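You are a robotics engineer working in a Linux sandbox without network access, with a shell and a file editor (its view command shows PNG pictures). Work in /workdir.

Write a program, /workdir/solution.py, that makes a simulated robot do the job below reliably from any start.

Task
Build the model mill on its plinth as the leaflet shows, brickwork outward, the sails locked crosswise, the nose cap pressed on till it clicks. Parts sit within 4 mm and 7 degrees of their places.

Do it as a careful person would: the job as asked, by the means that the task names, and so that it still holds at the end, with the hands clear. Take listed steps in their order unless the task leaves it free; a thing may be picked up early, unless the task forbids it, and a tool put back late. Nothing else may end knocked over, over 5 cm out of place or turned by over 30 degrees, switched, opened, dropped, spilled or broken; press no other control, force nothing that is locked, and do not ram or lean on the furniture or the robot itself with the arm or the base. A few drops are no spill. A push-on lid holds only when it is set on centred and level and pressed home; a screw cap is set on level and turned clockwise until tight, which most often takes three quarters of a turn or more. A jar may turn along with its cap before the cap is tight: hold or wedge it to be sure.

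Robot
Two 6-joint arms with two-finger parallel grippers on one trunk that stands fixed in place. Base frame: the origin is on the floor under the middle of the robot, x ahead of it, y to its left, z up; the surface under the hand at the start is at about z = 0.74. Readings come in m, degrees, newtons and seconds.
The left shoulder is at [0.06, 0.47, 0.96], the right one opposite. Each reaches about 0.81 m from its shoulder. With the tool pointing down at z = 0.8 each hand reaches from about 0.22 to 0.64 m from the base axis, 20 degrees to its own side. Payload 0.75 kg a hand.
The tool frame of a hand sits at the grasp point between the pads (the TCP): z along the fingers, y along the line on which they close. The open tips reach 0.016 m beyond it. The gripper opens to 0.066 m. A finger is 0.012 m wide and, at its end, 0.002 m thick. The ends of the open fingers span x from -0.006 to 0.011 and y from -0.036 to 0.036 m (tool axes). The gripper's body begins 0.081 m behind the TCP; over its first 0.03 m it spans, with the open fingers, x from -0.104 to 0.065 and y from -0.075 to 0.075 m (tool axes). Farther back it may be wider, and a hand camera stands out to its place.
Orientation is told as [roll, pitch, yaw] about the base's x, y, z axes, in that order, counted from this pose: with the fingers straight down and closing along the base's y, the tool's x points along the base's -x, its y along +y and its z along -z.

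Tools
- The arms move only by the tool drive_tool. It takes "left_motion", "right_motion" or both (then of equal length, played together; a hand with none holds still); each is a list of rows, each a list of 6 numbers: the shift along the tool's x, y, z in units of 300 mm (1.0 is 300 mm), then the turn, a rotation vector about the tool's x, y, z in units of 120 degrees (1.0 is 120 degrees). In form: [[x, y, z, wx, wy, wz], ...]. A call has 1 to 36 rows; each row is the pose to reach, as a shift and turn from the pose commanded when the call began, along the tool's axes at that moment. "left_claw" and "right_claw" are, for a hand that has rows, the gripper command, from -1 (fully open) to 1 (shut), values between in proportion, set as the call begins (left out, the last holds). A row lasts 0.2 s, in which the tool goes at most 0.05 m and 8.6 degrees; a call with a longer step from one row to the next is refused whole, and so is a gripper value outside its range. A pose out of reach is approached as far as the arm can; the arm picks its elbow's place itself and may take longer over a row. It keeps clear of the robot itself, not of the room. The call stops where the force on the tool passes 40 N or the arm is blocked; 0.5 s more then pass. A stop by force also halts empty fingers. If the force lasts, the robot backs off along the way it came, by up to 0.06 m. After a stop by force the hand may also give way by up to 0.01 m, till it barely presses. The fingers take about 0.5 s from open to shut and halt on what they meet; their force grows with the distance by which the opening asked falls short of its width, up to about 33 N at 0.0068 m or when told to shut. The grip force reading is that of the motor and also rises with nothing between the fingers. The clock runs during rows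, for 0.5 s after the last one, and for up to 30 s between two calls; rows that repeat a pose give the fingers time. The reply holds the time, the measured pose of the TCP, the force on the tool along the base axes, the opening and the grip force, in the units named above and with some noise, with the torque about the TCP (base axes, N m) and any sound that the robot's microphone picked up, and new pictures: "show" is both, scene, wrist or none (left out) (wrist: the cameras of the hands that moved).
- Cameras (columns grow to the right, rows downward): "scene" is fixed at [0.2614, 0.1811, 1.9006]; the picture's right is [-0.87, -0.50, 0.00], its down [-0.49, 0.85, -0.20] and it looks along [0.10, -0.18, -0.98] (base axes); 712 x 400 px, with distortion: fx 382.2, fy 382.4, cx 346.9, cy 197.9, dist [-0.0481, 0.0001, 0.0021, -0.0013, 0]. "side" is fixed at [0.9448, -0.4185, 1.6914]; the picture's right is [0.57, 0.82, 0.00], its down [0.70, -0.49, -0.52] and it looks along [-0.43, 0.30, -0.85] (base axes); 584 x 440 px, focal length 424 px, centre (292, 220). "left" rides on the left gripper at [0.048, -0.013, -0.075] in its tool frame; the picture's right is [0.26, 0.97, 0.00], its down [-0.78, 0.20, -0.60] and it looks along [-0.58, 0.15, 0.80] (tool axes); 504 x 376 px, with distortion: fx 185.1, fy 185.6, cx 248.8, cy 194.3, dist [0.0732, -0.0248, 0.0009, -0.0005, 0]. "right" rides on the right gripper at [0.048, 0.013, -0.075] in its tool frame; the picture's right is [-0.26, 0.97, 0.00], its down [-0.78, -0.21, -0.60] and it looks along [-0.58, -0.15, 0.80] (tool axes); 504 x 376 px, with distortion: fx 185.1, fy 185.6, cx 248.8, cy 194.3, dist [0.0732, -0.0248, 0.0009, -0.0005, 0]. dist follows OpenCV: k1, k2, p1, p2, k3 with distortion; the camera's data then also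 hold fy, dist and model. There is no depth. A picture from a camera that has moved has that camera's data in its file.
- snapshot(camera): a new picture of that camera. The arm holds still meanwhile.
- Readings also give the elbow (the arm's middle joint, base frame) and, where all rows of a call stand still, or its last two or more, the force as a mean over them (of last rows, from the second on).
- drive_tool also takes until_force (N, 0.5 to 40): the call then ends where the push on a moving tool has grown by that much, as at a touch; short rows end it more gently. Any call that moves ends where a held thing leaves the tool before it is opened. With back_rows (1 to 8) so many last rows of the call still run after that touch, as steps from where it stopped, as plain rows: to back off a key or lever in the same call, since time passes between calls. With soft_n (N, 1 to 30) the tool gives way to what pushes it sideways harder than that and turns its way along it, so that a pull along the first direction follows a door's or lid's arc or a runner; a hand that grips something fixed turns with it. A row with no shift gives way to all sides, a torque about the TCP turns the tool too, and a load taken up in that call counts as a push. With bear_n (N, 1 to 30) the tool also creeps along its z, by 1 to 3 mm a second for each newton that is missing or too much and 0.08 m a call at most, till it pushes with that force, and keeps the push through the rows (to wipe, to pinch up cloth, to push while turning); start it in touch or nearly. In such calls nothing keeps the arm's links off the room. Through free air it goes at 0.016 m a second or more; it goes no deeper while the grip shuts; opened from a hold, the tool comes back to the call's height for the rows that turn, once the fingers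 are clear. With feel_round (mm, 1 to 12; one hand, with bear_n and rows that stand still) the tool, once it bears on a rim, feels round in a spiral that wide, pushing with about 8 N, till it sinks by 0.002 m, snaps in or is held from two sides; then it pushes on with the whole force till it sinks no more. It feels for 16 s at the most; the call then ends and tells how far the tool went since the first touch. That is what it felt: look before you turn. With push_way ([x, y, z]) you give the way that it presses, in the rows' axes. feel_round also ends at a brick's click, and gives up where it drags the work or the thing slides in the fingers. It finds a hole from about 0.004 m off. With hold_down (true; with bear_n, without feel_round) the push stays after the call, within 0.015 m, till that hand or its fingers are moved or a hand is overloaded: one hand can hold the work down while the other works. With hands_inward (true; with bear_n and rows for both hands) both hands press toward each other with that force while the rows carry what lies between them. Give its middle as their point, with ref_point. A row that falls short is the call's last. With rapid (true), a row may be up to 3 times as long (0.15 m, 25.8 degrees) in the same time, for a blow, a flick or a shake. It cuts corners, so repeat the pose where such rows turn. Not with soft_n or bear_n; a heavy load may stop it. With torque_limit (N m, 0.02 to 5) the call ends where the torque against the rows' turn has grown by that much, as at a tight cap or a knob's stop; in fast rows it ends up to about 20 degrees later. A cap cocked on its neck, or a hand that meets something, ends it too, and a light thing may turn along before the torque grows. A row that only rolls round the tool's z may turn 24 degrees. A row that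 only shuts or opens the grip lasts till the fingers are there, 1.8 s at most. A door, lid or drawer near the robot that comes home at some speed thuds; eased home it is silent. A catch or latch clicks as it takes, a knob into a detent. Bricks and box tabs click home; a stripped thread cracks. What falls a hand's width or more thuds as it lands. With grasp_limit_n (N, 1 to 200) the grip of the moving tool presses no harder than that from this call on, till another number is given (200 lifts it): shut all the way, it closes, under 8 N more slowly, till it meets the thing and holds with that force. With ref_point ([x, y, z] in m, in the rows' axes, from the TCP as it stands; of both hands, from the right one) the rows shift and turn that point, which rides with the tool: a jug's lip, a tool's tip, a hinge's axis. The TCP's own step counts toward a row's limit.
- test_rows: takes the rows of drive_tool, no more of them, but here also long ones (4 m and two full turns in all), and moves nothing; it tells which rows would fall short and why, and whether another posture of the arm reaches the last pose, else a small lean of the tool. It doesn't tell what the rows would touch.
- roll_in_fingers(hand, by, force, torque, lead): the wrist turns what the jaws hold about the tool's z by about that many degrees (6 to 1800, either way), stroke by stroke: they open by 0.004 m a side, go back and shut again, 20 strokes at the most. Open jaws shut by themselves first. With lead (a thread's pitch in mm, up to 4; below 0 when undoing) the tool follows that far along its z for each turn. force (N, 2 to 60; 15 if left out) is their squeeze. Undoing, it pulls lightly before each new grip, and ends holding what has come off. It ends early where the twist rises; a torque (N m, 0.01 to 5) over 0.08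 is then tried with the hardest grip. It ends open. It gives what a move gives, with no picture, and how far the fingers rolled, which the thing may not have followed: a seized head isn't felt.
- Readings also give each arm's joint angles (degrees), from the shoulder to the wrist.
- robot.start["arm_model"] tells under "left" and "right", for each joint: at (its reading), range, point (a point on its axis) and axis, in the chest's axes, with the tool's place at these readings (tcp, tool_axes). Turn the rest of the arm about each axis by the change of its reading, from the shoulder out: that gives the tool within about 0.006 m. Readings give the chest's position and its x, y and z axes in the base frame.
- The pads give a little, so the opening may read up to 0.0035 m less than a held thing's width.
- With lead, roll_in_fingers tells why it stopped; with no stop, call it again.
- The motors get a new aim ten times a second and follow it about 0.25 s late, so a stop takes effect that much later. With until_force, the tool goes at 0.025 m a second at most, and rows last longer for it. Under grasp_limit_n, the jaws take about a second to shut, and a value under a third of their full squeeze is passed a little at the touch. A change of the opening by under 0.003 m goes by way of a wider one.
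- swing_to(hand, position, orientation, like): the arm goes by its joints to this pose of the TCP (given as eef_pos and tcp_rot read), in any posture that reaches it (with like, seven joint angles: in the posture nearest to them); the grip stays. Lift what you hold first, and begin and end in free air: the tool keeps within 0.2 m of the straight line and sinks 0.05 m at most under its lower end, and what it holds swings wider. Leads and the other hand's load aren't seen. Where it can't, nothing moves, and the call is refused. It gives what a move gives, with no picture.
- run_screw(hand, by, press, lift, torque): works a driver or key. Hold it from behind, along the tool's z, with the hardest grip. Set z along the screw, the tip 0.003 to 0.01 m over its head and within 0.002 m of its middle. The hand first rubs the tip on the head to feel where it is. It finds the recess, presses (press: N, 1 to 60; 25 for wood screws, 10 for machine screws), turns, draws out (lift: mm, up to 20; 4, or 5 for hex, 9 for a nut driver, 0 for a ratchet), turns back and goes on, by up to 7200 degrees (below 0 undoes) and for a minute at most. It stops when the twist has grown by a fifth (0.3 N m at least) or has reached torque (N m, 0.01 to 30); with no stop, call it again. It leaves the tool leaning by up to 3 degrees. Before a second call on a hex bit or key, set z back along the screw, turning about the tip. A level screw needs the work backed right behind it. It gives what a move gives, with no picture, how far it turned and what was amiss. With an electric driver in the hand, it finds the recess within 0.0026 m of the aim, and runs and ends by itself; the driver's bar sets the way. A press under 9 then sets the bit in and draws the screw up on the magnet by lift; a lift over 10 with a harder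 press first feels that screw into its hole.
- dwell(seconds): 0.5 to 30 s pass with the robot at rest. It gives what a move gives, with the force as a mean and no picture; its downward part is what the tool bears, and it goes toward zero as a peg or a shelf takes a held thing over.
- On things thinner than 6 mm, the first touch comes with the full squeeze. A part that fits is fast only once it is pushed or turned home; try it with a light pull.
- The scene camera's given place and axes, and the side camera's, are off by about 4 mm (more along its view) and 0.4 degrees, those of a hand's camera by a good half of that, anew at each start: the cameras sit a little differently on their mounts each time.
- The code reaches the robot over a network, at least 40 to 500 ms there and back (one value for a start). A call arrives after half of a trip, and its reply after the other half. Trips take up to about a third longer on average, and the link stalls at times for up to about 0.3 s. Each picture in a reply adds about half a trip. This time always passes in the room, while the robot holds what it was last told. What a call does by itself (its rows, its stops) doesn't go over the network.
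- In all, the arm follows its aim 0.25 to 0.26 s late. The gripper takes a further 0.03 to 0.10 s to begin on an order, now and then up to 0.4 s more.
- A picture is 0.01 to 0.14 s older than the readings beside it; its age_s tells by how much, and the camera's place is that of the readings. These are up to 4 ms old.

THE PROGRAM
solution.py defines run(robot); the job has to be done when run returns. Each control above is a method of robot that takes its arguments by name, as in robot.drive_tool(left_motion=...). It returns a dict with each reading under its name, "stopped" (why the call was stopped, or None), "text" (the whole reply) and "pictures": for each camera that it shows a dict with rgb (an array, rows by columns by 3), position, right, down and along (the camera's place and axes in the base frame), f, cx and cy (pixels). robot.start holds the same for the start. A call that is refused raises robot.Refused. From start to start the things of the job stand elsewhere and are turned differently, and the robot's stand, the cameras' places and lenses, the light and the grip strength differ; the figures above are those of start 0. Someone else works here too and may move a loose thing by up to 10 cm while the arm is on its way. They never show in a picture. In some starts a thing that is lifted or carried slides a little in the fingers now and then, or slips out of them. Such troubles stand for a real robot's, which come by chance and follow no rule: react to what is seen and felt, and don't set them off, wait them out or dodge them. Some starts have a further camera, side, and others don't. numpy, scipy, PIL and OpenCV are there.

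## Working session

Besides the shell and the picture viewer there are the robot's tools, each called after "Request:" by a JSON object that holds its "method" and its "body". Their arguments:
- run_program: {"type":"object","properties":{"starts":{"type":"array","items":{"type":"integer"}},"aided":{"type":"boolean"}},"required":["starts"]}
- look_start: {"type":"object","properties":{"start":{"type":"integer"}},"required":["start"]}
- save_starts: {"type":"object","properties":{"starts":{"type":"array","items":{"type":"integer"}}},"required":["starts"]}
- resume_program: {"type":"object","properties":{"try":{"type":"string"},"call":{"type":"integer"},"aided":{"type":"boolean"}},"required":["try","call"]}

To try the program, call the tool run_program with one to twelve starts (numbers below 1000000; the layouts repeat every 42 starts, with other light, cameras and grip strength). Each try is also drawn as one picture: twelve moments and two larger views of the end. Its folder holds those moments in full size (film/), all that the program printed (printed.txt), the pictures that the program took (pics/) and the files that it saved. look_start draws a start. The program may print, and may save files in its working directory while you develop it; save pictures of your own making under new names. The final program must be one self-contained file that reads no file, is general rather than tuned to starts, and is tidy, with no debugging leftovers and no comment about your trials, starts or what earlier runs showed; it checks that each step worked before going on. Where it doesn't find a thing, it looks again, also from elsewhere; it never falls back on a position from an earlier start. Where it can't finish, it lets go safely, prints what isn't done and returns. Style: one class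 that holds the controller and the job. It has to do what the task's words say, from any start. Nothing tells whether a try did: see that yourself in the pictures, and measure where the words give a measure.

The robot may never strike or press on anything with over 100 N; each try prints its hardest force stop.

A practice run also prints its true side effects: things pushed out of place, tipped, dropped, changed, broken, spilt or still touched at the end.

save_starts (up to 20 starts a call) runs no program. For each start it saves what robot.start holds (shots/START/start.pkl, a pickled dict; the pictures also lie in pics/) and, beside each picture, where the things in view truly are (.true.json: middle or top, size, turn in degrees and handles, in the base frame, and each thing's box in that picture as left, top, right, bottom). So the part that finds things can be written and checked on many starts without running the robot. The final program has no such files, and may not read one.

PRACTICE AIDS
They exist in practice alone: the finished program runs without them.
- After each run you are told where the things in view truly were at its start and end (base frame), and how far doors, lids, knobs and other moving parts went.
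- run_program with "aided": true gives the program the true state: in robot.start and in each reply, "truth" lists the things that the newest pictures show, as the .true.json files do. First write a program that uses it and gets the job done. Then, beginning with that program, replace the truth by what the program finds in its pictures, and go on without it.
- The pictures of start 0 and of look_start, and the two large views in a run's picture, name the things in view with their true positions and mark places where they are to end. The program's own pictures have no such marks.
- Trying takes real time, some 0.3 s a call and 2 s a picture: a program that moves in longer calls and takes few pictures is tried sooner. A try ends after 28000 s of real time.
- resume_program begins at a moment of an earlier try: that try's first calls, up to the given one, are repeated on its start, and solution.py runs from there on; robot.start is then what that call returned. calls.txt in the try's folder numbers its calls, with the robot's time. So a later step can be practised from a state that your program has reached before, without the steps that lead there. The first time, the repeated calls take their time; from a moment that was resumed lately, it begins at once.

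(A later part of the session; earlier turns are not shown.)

View /workdir/tmp/a.png

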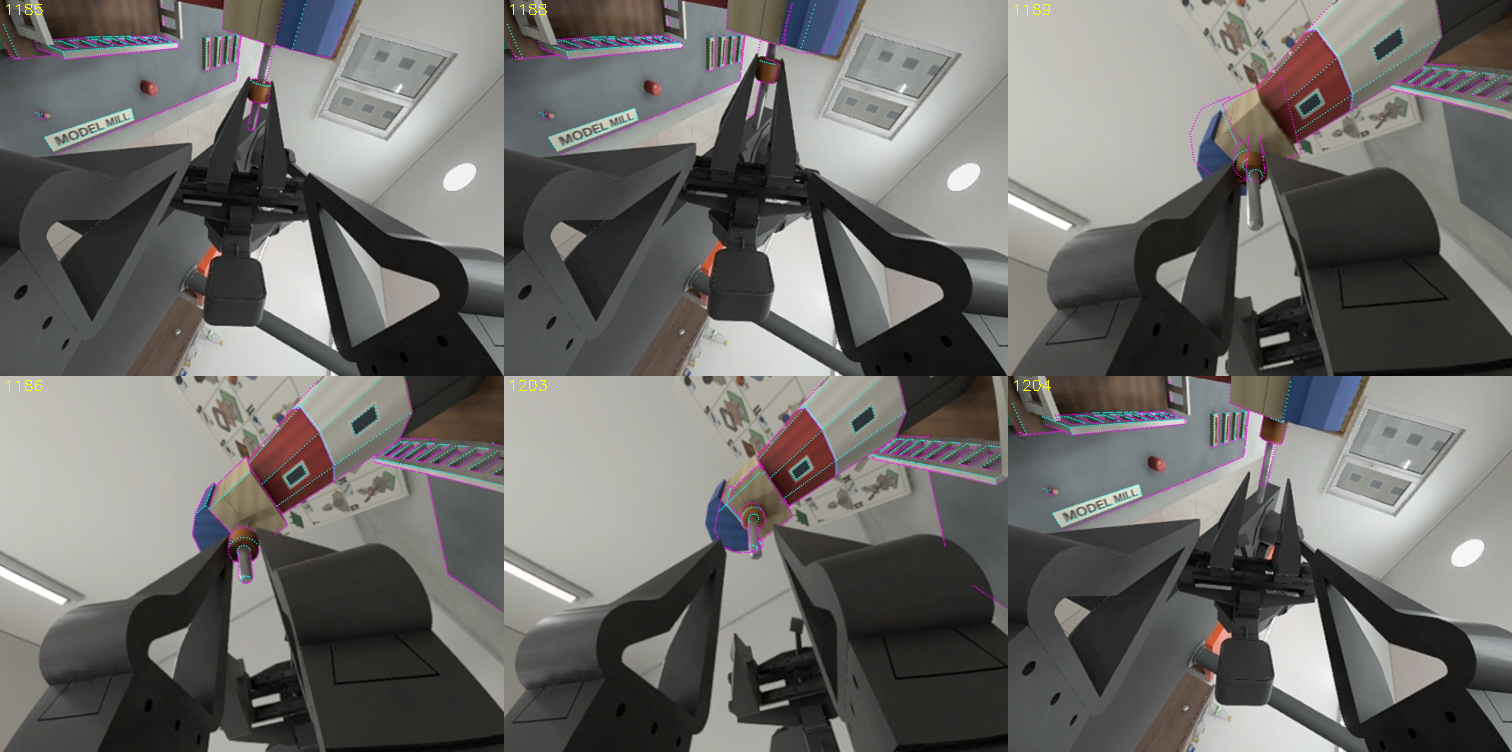

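```bash
cd /workdir && wc -l src/*.py && cat src/a_geometry.py src/b_models.py
```

```text
   300 src/a_geometry.py
   192 src/b_models.py
   217 src/c_pictures.py
   210 src/d_arm.py
   274 src/e_estimate.py
   216 src/f_motion.py
   233 src/g_search.py
   164 src/h_plan.py
   213 src/i_handling.py
   256 src/j_job.py
     4 src/z_end.py
  2279 total
"""Builds the model mill with two arms, guided by matching models of the parts to the pictures."""
import contextlib
import itertools
import re

import cv2
import numpy as np
from scipy.spatial import ConvexHull
from scipy.spatial.transform import Rotation

MM = 0.001
DEG = np.pi / 180
X, Y, Z = np.eye(3)


class Record:
    """A bundle of named values."""

    def __init__(self, **values):
        vars(self).update(values)


# ---------------------------------------------------------------- poses

def rotation(vector):
    return Rotation.from_rotvec(vector).as_matrix()


def pose(at=(0, 0, 0), turn=(0, 0, 0)):
    """A 4 x 4 pose from a position and a rotation vector or matrix."""
    result = np.eye(4)
    result[:3, :3] = turn if np.ndim(turn) == 2 else cv2.Rodrigues(np.array(turn, float))[0]
    result[:3, 3] = at
    return result


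def place(x=0, y=0, z=0, yaw=0):
    """A pose from millimetres and degrees."""
    return pose(np.array([x, y, z]) * MM, Z * yaw * DEG)


def inverse(frame):
    return pose(-frame[:3, 3] @ frame[:3, :3], frame[:3, :3].T)


def carry(frame, points):
    return points @ frame[:3, :3].T + frame[:3, 3]


def carry_each(frames, points):
    return points @ np.swapaxes(frames[..., :3, :3], -1, -2) + frames[..., None, :3, 3]


def shifted(frames, by):
    frames = frames.copy()
    frames[..., :3, 3] += by
    return frames


def nudged(frame, twist):
    """The frame after a small shift and turn in its own axes."""
    return frame @ pose(twist[:3], twist[3:])


def twist_between(start, end):
    step = inverse(start) @ end
    return np.r_[step[:3, 3], Rotation.from_matrix(step[:3, :3]).as_rotvec()]


def apart(first, second):
    """Distance and angle between two poses."""
    twist = twist_between(first, second)
    return np.linalg.norm(twist[:3]), np.linalg.norm(twist[3:])


def adjoint(frame):
    """Maps a twist in the frame's axes to one in its parent's."""
    x, y, z = frame[:3, 3]
    result = np.zeros((6, 6))
    result[:3, :3] = result[3:, 3:] = frame[:3, :3]
    result[:3, 3:] = np.array([[0, -z, y], [z, 0, -x], [-y, x, 0]]) @ frame[:3, :3]
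    return result


def unit(vectors):
    return vectors / np.maximum(np.linalg.norm(vectors, axis=-1, keepdims=True), 1e-12)


def turn_onto(start, end):
    """The least rotation that takes one direction onto another."""
    axis = np.cross(start, end)
    if np.linalg.norm(axis) < 1e-9:
        return np.eye(3) if start @ end > 0 else rotation(unit(np.cross(start, [0.001, 1, 0.002])) * np.pi)
    return rotation(unit(axis) * np.arctan2(np.linalg.norm(axis), start @ end))


def frames_of(at, y, z):
    """Poses at the given places with the given z axes, and y axes as near to the given ones as can be."""
    at, y, z = np.broadcast_arrays(at, y, unit(z))
    x = unit(np.cross(y, z))
    frames = np.zeros(at.shape[:-1] + (4, 4))
    frames[..., :3, :] = np.stack([x, np.cross(z, x), z, at], -1)
    frames[..., 3, 3] = 1
    return frames


def level_grid(xs, ys, pitch):
    x, y = np.meshgrid(*(np.arange(low, high + pitch / 2, pitch) for low, high in (xs, ys)), indexing="ij")
    return np.stack([x, y, 0 * x], -1)


def spread(shift_mm, turn_deg):
    """Standard deviations of a twist; each argument is one number or three."""
    return np.r_[np.ones(3) * shift_mm * MM, np.ones(3) * turn_deg * DEG]


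# ---------------------------------------------------------------- shapes (given in millimetres)

SHARP, ROUND, DRAWN = range(3)
SLOPES = level_grid((-1, 1), (-1, 1), 0.25).reshape(-1, 3)


def span(extent):
    return extent if np.ndim(extent) else (-extent / 2, extent / 2)


def box(x, y, z):
    """Corners of a box; each extent is a (low, high) pair or a centred length."""
    return np.array(list(itertools.product(span(x), span(y), span(z))), float)


def prism(outline, axis, extent):
    return np.vstack([np.insert(np.array(outline, float), axis, end, axis=1) for end in span(extent)])


def circle(across, z, sides=16):
    angles = (np.arange(sides) + 0.5) * 2 * np.pi / sides
    radius = across / 2 / np.cos(np.pi / sides)
    return np.c_[radius * np.cos(angles), radius * np.sin(angles), np.full(sides, z)]


def turned(*levels, sides=16):
    """Corners of a convex body of revolution from (width, height) levels."""
    return np.vstack([circle(across, z, sides) for across, z in levels])


def rectangle(first, second, axis, level):
    (a, b), (c, d) = span(first), span(second)
    return np.insert(np.array([[a, c], [b, c], [b, d], [a, d]], float), axis, level, axis=1)


def moved(points, x=0, y=0, yaw=0):
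    return points @ rotation(Z * yaw * DEG).T + [x, y, 0]


def mirrored(half):
    return list(half) + [(-a, b) for a, b in half if a]


def hull_of(corners):
    """Face planes of a convex solid, and its edges as (corner, corner, normal, normal)."""
    hull = ConvexHull(corners)
    planes = hull.equations[np.unique(hull.equations.round(5) + 0.0, axis=0, return_index=True)[1]]
    edges = []
    for face, neighbours in enumerate(hull.neighbors):
        for other in neighbours[neighbours > face]:
            first, second = hull.equations[[face, other], :3]
            if first @ second < 0.9995:
                edges.append((*np.intersect1d(hull.simplices[face], hull.simplices[other]), first, second))
    return planes, edges, hull.simplices


def depth_outside(planes, points):
    """For each point, about how far it is outside the nearest solid (negative inside)."""
    heights = points @ planes[..., :3].reshape(-1, 3).T + planes[..., 3].ravel()
    return heights.reshape(len(points), *planes.shape[:2]).max(2).min(1)


def skin_of(triangles, pitch):
    """Points that cover the triangles at about the given pitch."""
    points = []
    for a, b, c in triangles:
        count = int(max(np.linalg.norm(side) for side in (a - b, b - c, c - a)) / pitch * 1.5) + 1
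        u, v = np.nonzero(np.add.outer(np.arange(count + 1), np.arange(count + 1)) <= count)
        points.append(a + np.outer(u / count, b - a) + np.outer(v / count, c - a))
    points = np.vstack(points)
    return points[np.unique(np.round(points / pitch), axis=0, return_index=True)[1]]


def shape(solids, marks=(), pitch=2.0):
    """A model from convex solids and from outlines (corners, outward normal) drawn on them."""
    corners, planes, lines, triangles = [], [], [], []
    for solid in solids:
        faces, edges, facets = hull_of(solid * MM)
        lines += [(a + len(corners), b + len(corners), n, m, ROUND if n @ m > 0.85 else SHARP) for a, b, n, m in edges]
        planes.append(faces)
        triangles += list(solid[facets] * MM)
        corners += list(solid * MM)
    solid_corners = np.array(corners)
    for outline, normal in marks:
        ring = np.arange(len(outline)) + len(corners)
        lines += [(a, b, normal, normal, DRAWN) for a, b in zip(ring, np.roll(ring, 1))]
        corners += list(outline * MM)
    corners = np.array(corners)
    planes = np.array([np.resize(faces, (max(map(len, planes)), 4)) for faces in planes])
    start, end, first, second, kind = map(np.array, zip(*lines))
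    length = np.linalg.norm(corners[end] - corners[start], axis=1)
    counts = np.maximum(np.round(length / (pitch * MM)), 1).astype(int)
    line = np.repeat(np.arange(len(lines)), counts)
    share = np.concatenate([(np.arange(count) + 0.5) / count for count in counts])[:, None]
    start, end, first, second, kind = start[line], end[line], first[line], second[line], kind[line]
    points = corners[start] * (1 - share) + corners[end] * share
    exposed = np.ones(len(points), bool)
    for normal, other in ((first, second), (second, first)):
        inward = unit(normal * np.sum(normal * other, 1, keepdims=True) - other)
        exposed &= depth_outside(planes, points + (0.2 * normal + 0.1 * inward) * MM) > 0
    keep = exposed | (kind == DRAWN)
    low, high = solid_corners.min(0), solid_corners.max(0)
    centre = (low + high) / 2
    radius = np.linalg.norm(solid_corners - centre, axis=1).max()
    volumes = [ConvexHull(solid).volume for solid in solids]
    return Record(planes=planes, corners=solid_corners, centre=centre, radius=radius, low=low, high=high,
                  solids=[solid * MM for solid in solids], skin=skin_of(triangles, max(6 * MM, (ConvexHull(solid_corners).area / 200) ** 0.5)),
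                  bounds=np.array([[solid.min(0), solid.max(0)] for solid in solids]) * MM,
                  balance=np.average([solid.mean(0) for solid in solids], 0, volumes) * MM,
                  points=points[keep], along=unit(corners[end] - corners[start])[keep],
                  step=(length / counts)[line][keep], first=first[keep], second=second[keep], kind=kind[keep])


def gaps_to(model, frame, balls, enough):
    """Distance from each ball (x, y, z, radius) to the model; beyond `enough` it is only a lower bound."""
    points = carry(inverse(frame), balls[:, :3])
    gaps = np.linalg.norm(points - np.clip(points, model.low, model.high), axis=1) - balls[:, 3]
    near = np.nonzero(gaps < enough)[0]
    points, radii, least = points[near], balls[near, 3], np.full(len(near), enough)
    for planes, (low, high) in zip(model.planes, model.bounds) if len(near) else ():
        rough = np.linalg.norm(points - np.clip(points, low, high), axis=1)
        close = np.nonzero(rough - radii < least)[0]
        exact = (points[close] @ planes[:, :3].T + planes[:, 3]).max(1)
        exact = np.where(rough[close] > 0, np.maximum(exact, rough[close]), exact)
        least[close] = np.minimum(least[close], exact - radii[close])
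    gaps[near] = least
    return gaps


def resting_turns(model, likenesses):
    """The turns in which the model can lie still on a flat surface."""
    hull = ConvexHull(model.corners)
    ups = []
    for normal, offset in zip(hull.equations[:, :3], hull.equations[:, 3]):
        foot = model.balance - normal * (normal @ model.balance + offset)
        slope = np.linalg.norm(np.cross(hull.equations[:, :3], normal), axis=1)
        steady = (hull.equations[:, :3] @ foot + hull.equations[:, 3] < slope * MM + 1e-7).all()
        if steady and all(-normal @ like[:3, :3] @ up < np.cos(12 * DEG) for up in ups for like in likenesses):
            ups.append(-normal)
    return [turn_onto(up, Z) for up in ups]


def come_to_rest(model, frame, ground):
    """The pose that the model would sink and tip into; `ground` gives the heights under points."""
    for most in (0.3, 0.3, 0.2, 0.1, 0.03):
        points, balance = carry(frame, np.vstack([model.corners, model.skin])), carry(frame, model.balance)
        lifts = (ground(points) - points[:, 2] - most * SLOPES @ (points - balance).T).max(1)
        best = np.argmin(lifts + 0.2 * MM * most * np.abs(SLOPES).sum(1))
        frame = pose(balance + Z * lifts[best], most * SLOPES[best, [1, 0, 2]] * [1, -1, 0]) @ shifted(frame, -balance)
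    return frame


def centred_at(model, spots, turns):
    """Poses that put the model's centre on each spot in each turn."""
    return np.reshape([pose(spot - turn @ model.centre, turn) for spot in spots for turn in turns], (-1, 4, 4))


def top_of(model, frame, points, ceiling):
    """The height of the model over each point's place, leaving out what hangs above the ceiling."""
    planes = model.planes @ inverse(frame)
    slopes = np.where(np.abs(planes[..., 2]) < 1e-6, 1e-6, planes[..., 2])
    heights = -(np.tensordot(points[:, :2], planes[..., :2], (1, 2)) + planes[..., 3]) / slopes
    top, bottom = np.where(slopes > 0, heights, np.inf).min(2), np.where(slopes < 0, heights, -np.inf).max(2)
    return np.where(np.minimum(top, ceiling) > bottom, top, -np.inf).max(1)


def hides(model, frame, eye, points):
    """Which of the points the model, at that pose, hides from the eye."""
    back = inverse(frame)
    eye, points = carry(back, eye), carry(back, points)
    rays = points - eye
    with np.errstate(divide="ignore", invalid="ignore"):
        a, b = (model.low - eye) / rays, (model.high - eye) / rays
        near = np.nonzero(np.maximum(np.minimum(a, b).max(1), 0) < np.minimum(np.maximum(a, b).min(1), 1))[0]
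        normals = model.planes[..., :3].reshape(-1, 3)
        heights = (normals @ eye + model.planes[..., 3].ravel() + 0.12 * MM).astype(np.float32)
        rates = (rays[near] @ normals.T).astype(np.float32)
        times = (-heights / rates).reshape(len(near), *model.planes.shape[:2])
    entering = rates.reshape(times.shape) < 0
    hidden = np.zeros(len(points), bool)
    hidden[near] = (np.where(entering, times, 0).max(2) < np.where(entering, 1, times).min(2)).any(1)
    return hidden


# ---------------------------------------------------------------- the kit (millimetres; a part goes in along its -z)

QUARTERS = (0, 90, 180, 270)
TABLE_HEIGHT, MAT_THICKNESS = 0.740, 0.011
MAT_HALF = np.array([0.170, 0.420])
PLINTH_ON_MAT = place(10, 0, 16)
TABLE_AREA = (-0.205, 0.33), (-0.57, 0.59)
SURVEY = (-150, 70), (150, 80), (180, 270), (170, 450), (0, 460), (20, 220), (-160, 200), (-160, 330), (-160, 460)
SURROUNDINGS = [box((-220, 900), 1500, (-100, -11)), box((-1000, 900), (640, 900), (-100, 900))]
ROBOT_STAND = [box((-400, 170), 1400, (0, 865))]
SHAFT_TIP = np.array([-83, 0, 22]) * MM  # on the head
# How hard a part is rubbed about at one attempt after the other to get it in; nought is a straight push.
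TAB, FLIMSY_TAB, PEG, SHAFT = (1,), (0.7, 1), (0, 0.8, 1), (0, 0, 0.5, 0.7)
# Where the head is held against the cap's push: point between the fingertips, line of closing, width, cost.
BRACES = [((-1, y, 20), X, 54, 0) for y in (-14, 14)] + [((53.9, 0, 35.8), Z, 47.5, 20)]

# Ranges of log brightness, log red over green and log yellow over blue, relative to the mat.
COLOURS = {
    "green": ((-0.9, 0.5), (-0.65, -0.25), (0.10, 0.35)),
    "brown": ((-1.2, 0.2), (0.24, 0.45), (0.30, 0.62)),
    "black": ((-1.8, -0.45), (-0.03, 0.12), (-0.02, 0.15)),
    "white": ((-0.25, 1.2), (0.03, 0.11), (0.07, 0.19)),
    "red": ((-1.1, 0.5), (0.55, 1.30), (0.28, 0.72)),
    "beech": ((-0.7, 0.9), (0.11, 0.23), (0.24, 0.50)),
    "blue": ((-0.9, 0.4), (-0.50, -0.10), (-0.90, -0.30)),
    "yellow": ((-0.8, 0.5), (0.12, 0.32), (0.60, 1.50)),
    "orange": ((-0.9, 0.4), (0.38, 0.70), (0.55, 1.20)),
    "brick": ((-0.7, 0.3), (0.30, 0.80), (0.30, 0.75)),
}


def spins(count):
    return np.array([place(yaw=360 * k / count) for k in range(count)])


def fixture(solids, marks=(), colours=(), pitch=4.0, patches=()):
    return Record(**vars(shape(solids, marks, pitch)), colours=colours, patches=patches)


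def part(solids, marks, colours, likenesses, gates, grips, patches=()):
    """Likenesses are the turns that leave the part looking the same.
    A grip is (point between the fingertips, line of closing, width, cost)."""
    model = fixture(solids, marks, colours, 1.5, patches)
    return Record(**vars(model), likenesses=likenesses, gates=gates, entry=gates[0].height, grips=grips, grasps=None,
                  rests=resting_turns(model, likenesses))


def gate(height, vigours, depth=4.5):
    """A height over its seat at which a part has to be lined up, and how far past that the hand aims."""
    return Record(height=height * MM, vigours=vigours, depth=depth * MM)


def peg(low, high):
    return np.vstack([box(24, 24, (low, high - 3)), box(21.8, 21.8, (low + 1, high))])


def mat_model():
    holders = [moved(box(51.8, 17.8, (0, 11.8)), -105, 170 + 50 * k, -30) for k in range(4)]
    holders += [moved(box(51.8, 16, (0, 8.8)), -95, -250 - 45 * k) for k in range(4)]
    holders += [moved(box(27.8, 42, (0, 12)), 135, 65), moved(box(17.8, 33.8, (0, 11)), 135, -40)]
    holders += [moved(box(20, 31.8, (0, 12)), -105, 385)]
    holders += [moved(box(29, 7.7, (0, 11.5)), 30, y) for y in (-255, -355)]
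    pins = [moved(turned((5, 0), (5, 7), sides=6), x, y) for x, y in ((120, -305), (-124, 49))]
    stops = [moved(box((75.7, 85.3), 97, (0, 8)), 10, yaw=yaw) for yaw in QUARTERS]
    label = (-161, -147), 110
    return fixture([box(339.5, 839.5, (-11, 0)), box(*label, (-1, -0.5)), *holders, *pins, *stops], [(rectangle(*label, 2, 0.3), Z)])


def leaflet_model():
    lean = rotation(-Y * 60 * DEG).T
    cells = [rectangle((low, low + 85), 404, 2, 0.3) for low in (12, 97, 182)]
    return fixture([box((0, 297), 420, (-4, 0)) @ lean], [(cell @ lean, Z @ lean) for cell in cells])


def plinth_model():
    posts = [moved(box((36.3, 43), (36.3, 43), (0, 47)), yaw=yaw) for yaw in QUARTERS]
    marks = [(moved(rectangle((35.8, 42.2), 40.7, 2, 0), yaw=yaw), Z) for yaw in QUARTERS]
    marks += [(rectangle((-64.3, -52.6), 20.7, 2, 0), Z), (rectangle((-74.7, -64.4), 30, 2, 0.2), Z)]
    return fixture([box(149.8, 149.8, (-15.8, 0)), *posts], marks, ("green", "black"), 1.5)


def wall_model(width, heights, colours):
    grips = [((x, 0, z), Y, 6, abs(x) / 25 + abs(z - 35) / 25) for x in (0, -21, 21) for z in (41, 20)]
    grips += [((x, 0, 24.7), Z, 49.4, 1) for x in (-28, 28)]
    patches = [(rectangle(52, (16, 42), 1, -3), -Y, ("brick",)), (rectangle(52, (16, 42), 1, 3), Y, ("beech",)),
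               (rectangle(9, (21, 32), 1, -3), -Y, colours)]
    return part([box(71, 6, (0, 49.4)), box(40, 6, (-11.6, 0))], [(rectangle(width, heights, 1, -3), -Y)],
                ("beech", "brick"), spins(1), [gate(47, PEG), gate(12, TAB)], grips, patches)


def railing_model():
    bars = [box(108, 4, (0, 3.5)), box(108, 4, (18.7, 23)), box(40, 4, (-9, 0))]
    posts = [moved(box(5, 4, (3.5, 18.7)), 12.87 * k) for k in range(-4, 5)]
    grips = [((12.87 * k, 0, 17), Y, 4, k * k / 3) for k in range(4)] + [((32, 0, 11.5), Z, 23, 1)]
    return part(bars + posts, [], ("white",), spins(2), [gate(9, TAB)], grips)


def step_model():
    grips = [((5, 0, 7), Y, 32, 0), ((6, 0, 11), X, 16, 0.8), ((0, 0, 3.5), X, 28, 0.5), ((-6, 0, 3.5), Y, 32, 0.8)]
    solids = [box(28, 31.8, (0, 7)), box((-2, 14), 31.8, (7, 14)), np.vstack([box(11, 20, (-9, 0)), box(8.5, 17.5, (-11, -1))])]
    return part(solids, [], ("white",), spins(1), [gate(11, TAB)], grips)


def deck_model():
    slots = [(moved(rectangle((56.9, 61.3), 40.9, 2, 0), yaw=yaw), Z) for yaw in QUARTERS]
    solids = [box(132, 132, (-7.8, 0)), peg(0, 18.1), box(70, 70, (-15.9, -7.8))]
    return part(solids, slots, ("brown",), spins(4), [gate(8, PEG)], [((0, 0, 7.5), Y, 24, 0), ((50, 0, -3.9), Z, 8, 2)])


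def storey_model(width, colour):
    window = rectangle(6.4, (13.5, 23.9), 0, 0)
    window[:, 0] = width / 2 - window[:, 2] * 3 / 37 + 0.3
    marks = [(moved(window, yaw=yaw), moved(X, yaw=yaw)) for yaw in QUARTERS]
    grips = [((0, 0, 44), Y, 24, 0), ((0, 0, 24), Y, width - 4, 1.5), ((0, 0, 24), unit(X + Y), width - 4, 1.5)]
    solids = [turned((width - 0.2, 0), (width - 6, 36.9), sides=8), peg(36.9, 55)]
    return part(solids, marks, (colour,), spins(4), [gate(18, PEG)], grips)


def head_model():
    shaft = turned((5.9, -27.9), (5.9, -81), (4, -83))[:, [2, 0, 1]] + Z * 22
    solids = [box((-27.9, 25.9), 39.8, (0, 31.9)), box((25.9, 69.8), 11.8, (12.1, 22.9)), shaft]
    marks = [(rectangle(24.7, 10.7, 2, 31.9), Z), (rectangle((43.6, 64.2), 4.7, 2, 22.9), Z)]
    grips = [((x, 0, 17), Y, 40, abs(x) / 30) for x in (0, -15, 14)] + [((38, 0, 17.5), Y, 12, 1.5), ((-20, 0, 16), Z, 32, 1)]
    return part(solids, marks, ("beech", "white"), spins(1), [gate(18, PEG)], grips)


def roof_model():
    solids = [prism(mirrored([(22.9, 0), (22.9, 9.4), (14.8, 21.1), (0, 27.9)]), 0, 53.9), box(24, 10, (-11.2, 0))]
    grips = [((0, 0, 14), X, 54, 0.3), ((0, 12, 15), X, 54, 0.9), ((0, 0, 5), Y, 46, 0.3), ((16, 0, 5), Y, 46, 0.9)]
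    return part(solids, [], ("blue",), spins(2), [gate(11.5, FLIMSY_TAB, 3.5)], grips)


def fantail_model():
    blade = prism(mirrored([(12, 0), (18.4, 12), (18.4, 25.7), (7.7, 36.6)]), 1, 3.9)
    grips = [((0, 0, 24), Y, 4, 0), ((4, 0, 30), Y, 4, 0.4), ((10, 0, 17), Y, 4, 0.5), ((16.6, 0, 24.2), Y, 4, 2.5),
             ((0, 0, 20), X, 37, 0.5)]
    return part([blade, box(20, 3.9, (-10.4, 0))], [], ("yellow",), spins(2), [gate(10.5, FLIMSY_TAB, 3.2)], grips)


def sail_model(hub_side, colour, heights):
    arm = np.vstack([box((8.4, 22.4), 15.9, 9.9), rectangle(5, 3.8, 0, 88)])
    cloth = box((27.5, 86.6), (2, 27), 2)
    solids = [arm, moved(arm, yaw=180), cloth, moved(cloth, yaw=180), box(16.8, 15.9, sorted((0, 5 * hub_side))),
              turned((15.6, 5 * hub_side), (15.6, 16.8 * hub_side))]
    marks = [(circle(6.8, 16.8 * hub_side), Z * hub_side), (circle(6.8, 0), -Z * hub_side)]
    grips = [((16, 0, 0), Y, 16, 0.2), ((0, 0, 5 * hub_side), Y, 16, 0), ((17, 0, 0), Z, 10, 1), ((38, 10.2, 0), Y, 34, 2)]
    bar, canvas = np.outer([-40, -28, -16, 16, 28, 40], X), np.outer([-70, -60, -45, 45, 60, 70], X + Y / 4)
    patches = [(points, side, paint) for points, paint in ((bar, (colour,)), (canvas, ("white", "beech"))) for side in (Z, -Z)]
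    gates = [gate(height, SHAFT) for height in heights]
    return part(solids, marks, (colour, "white", "beech", "brown"), spins(2), gates, grips, patches)


def ring_model():
    marks = [(circle(6.7, 11), Z), (circle(6.7, 0), -Z)]
    likenesses = np.vstack([spins(16), spins(16) @ pose(Z * 11 * MM, X * np.pi)])
    return part([turned((15.4, 0), (15.4, 11))], marks, ("orange",), likenesses, [gate(54.6, SHAFT)], [((0, 0, 5.5), Y, 16, 0)])


def cap_model():
    solid = turned((17.4, 0), (17.4, 15.2), (13.2, 17), (6.3, 19))
    return part([solid], [(circle(6.5, 0), -Z)], ("red",), spins(32), [gate(8, SHAFT)], [((0, 0, 8.5), Y, 18, 0)])


def kit():
    """The parts in the leaflet's order: name, model, what it sits on, its seat there, and its holders on the mat."""
    window_wall, railing = wall_model(20.4, (15, 37), ("black", "white")), railing_model()
    wall_holders = [place(-105, 170 + 50 * k, 12.4, yaw) for k in range(4) for yaw in (-30, 150)]
    railing_holders = [place(-95, -250 - 45 * k, 9.7) for k in range(4)]

    def on_shaft(x, yaw=0):
        return pose(np.array([x, 0, 22]) * MM, -Y * 90 * DEG) @ place(yaw=yaw)

    return [
        *[(f"{side} window wall", window_wall, "plinth", place(yaw=yaw) @ place(y=-39), wall_holders)
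          for side, yaw in (("back", 90), ("right", 0))],
        ("door wall", wall_model(21, (9.3, 42.2), ("blue",)), "plinth", place(-39, yaw=-90), wall_holders),
        ("left window wall", window_wall, "plinth", place(y=39, yaw=180), wall_holders),
        ("doorstep", step_model(), "plinth", place(-58), [place(-105, 385, 12, yaw) for yaw in (0, 180)]),
        ("deck", deck_model(), "plinth", place(z=57.4), []),
        *[(f"{side} railing", railing, "deck", place(yaw=yaw) @ place(y=-59.1), railing_holders)
          for side, yaw in (("back", 90), ("left", 180), ("right", 0), ("front", 270))],
        ("wide storey", storey_model(58, "black"), "deck", place(), []),
        ("medium storey", storey_model(52, "white"), "wide storey", place(z=37), []),
        ("narrow storey", storey_model(46, "red"), "medium storey", place(z=37), []),
        ("head", head_model(), "narrow storey", place(z=37), []),
        ("fantail", fantail_model(), "head", place(53.9, 0, 23), [place(135, -40, 11.5, 90)]),
        ("roof", roof_model(), "head", place(z=32), [place(135, 65, 12.3, 90)]),
        ("ring", ring_model(), "head", on_shaft(-28.4), []),
        ("dark sail", sail_model(-1, "brown", [42.6]), "head", on_shaft(-57.3, -45), []),
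        ("light sail", sail_model(1, "beech", [25.9, 10.3]), "head", on_shaft(-57.3, 45), [place(30, -305, 16.1, 90)]),
        ("nose cap", cap_model(), "head", on_shaft(-75), []),
    ]
```

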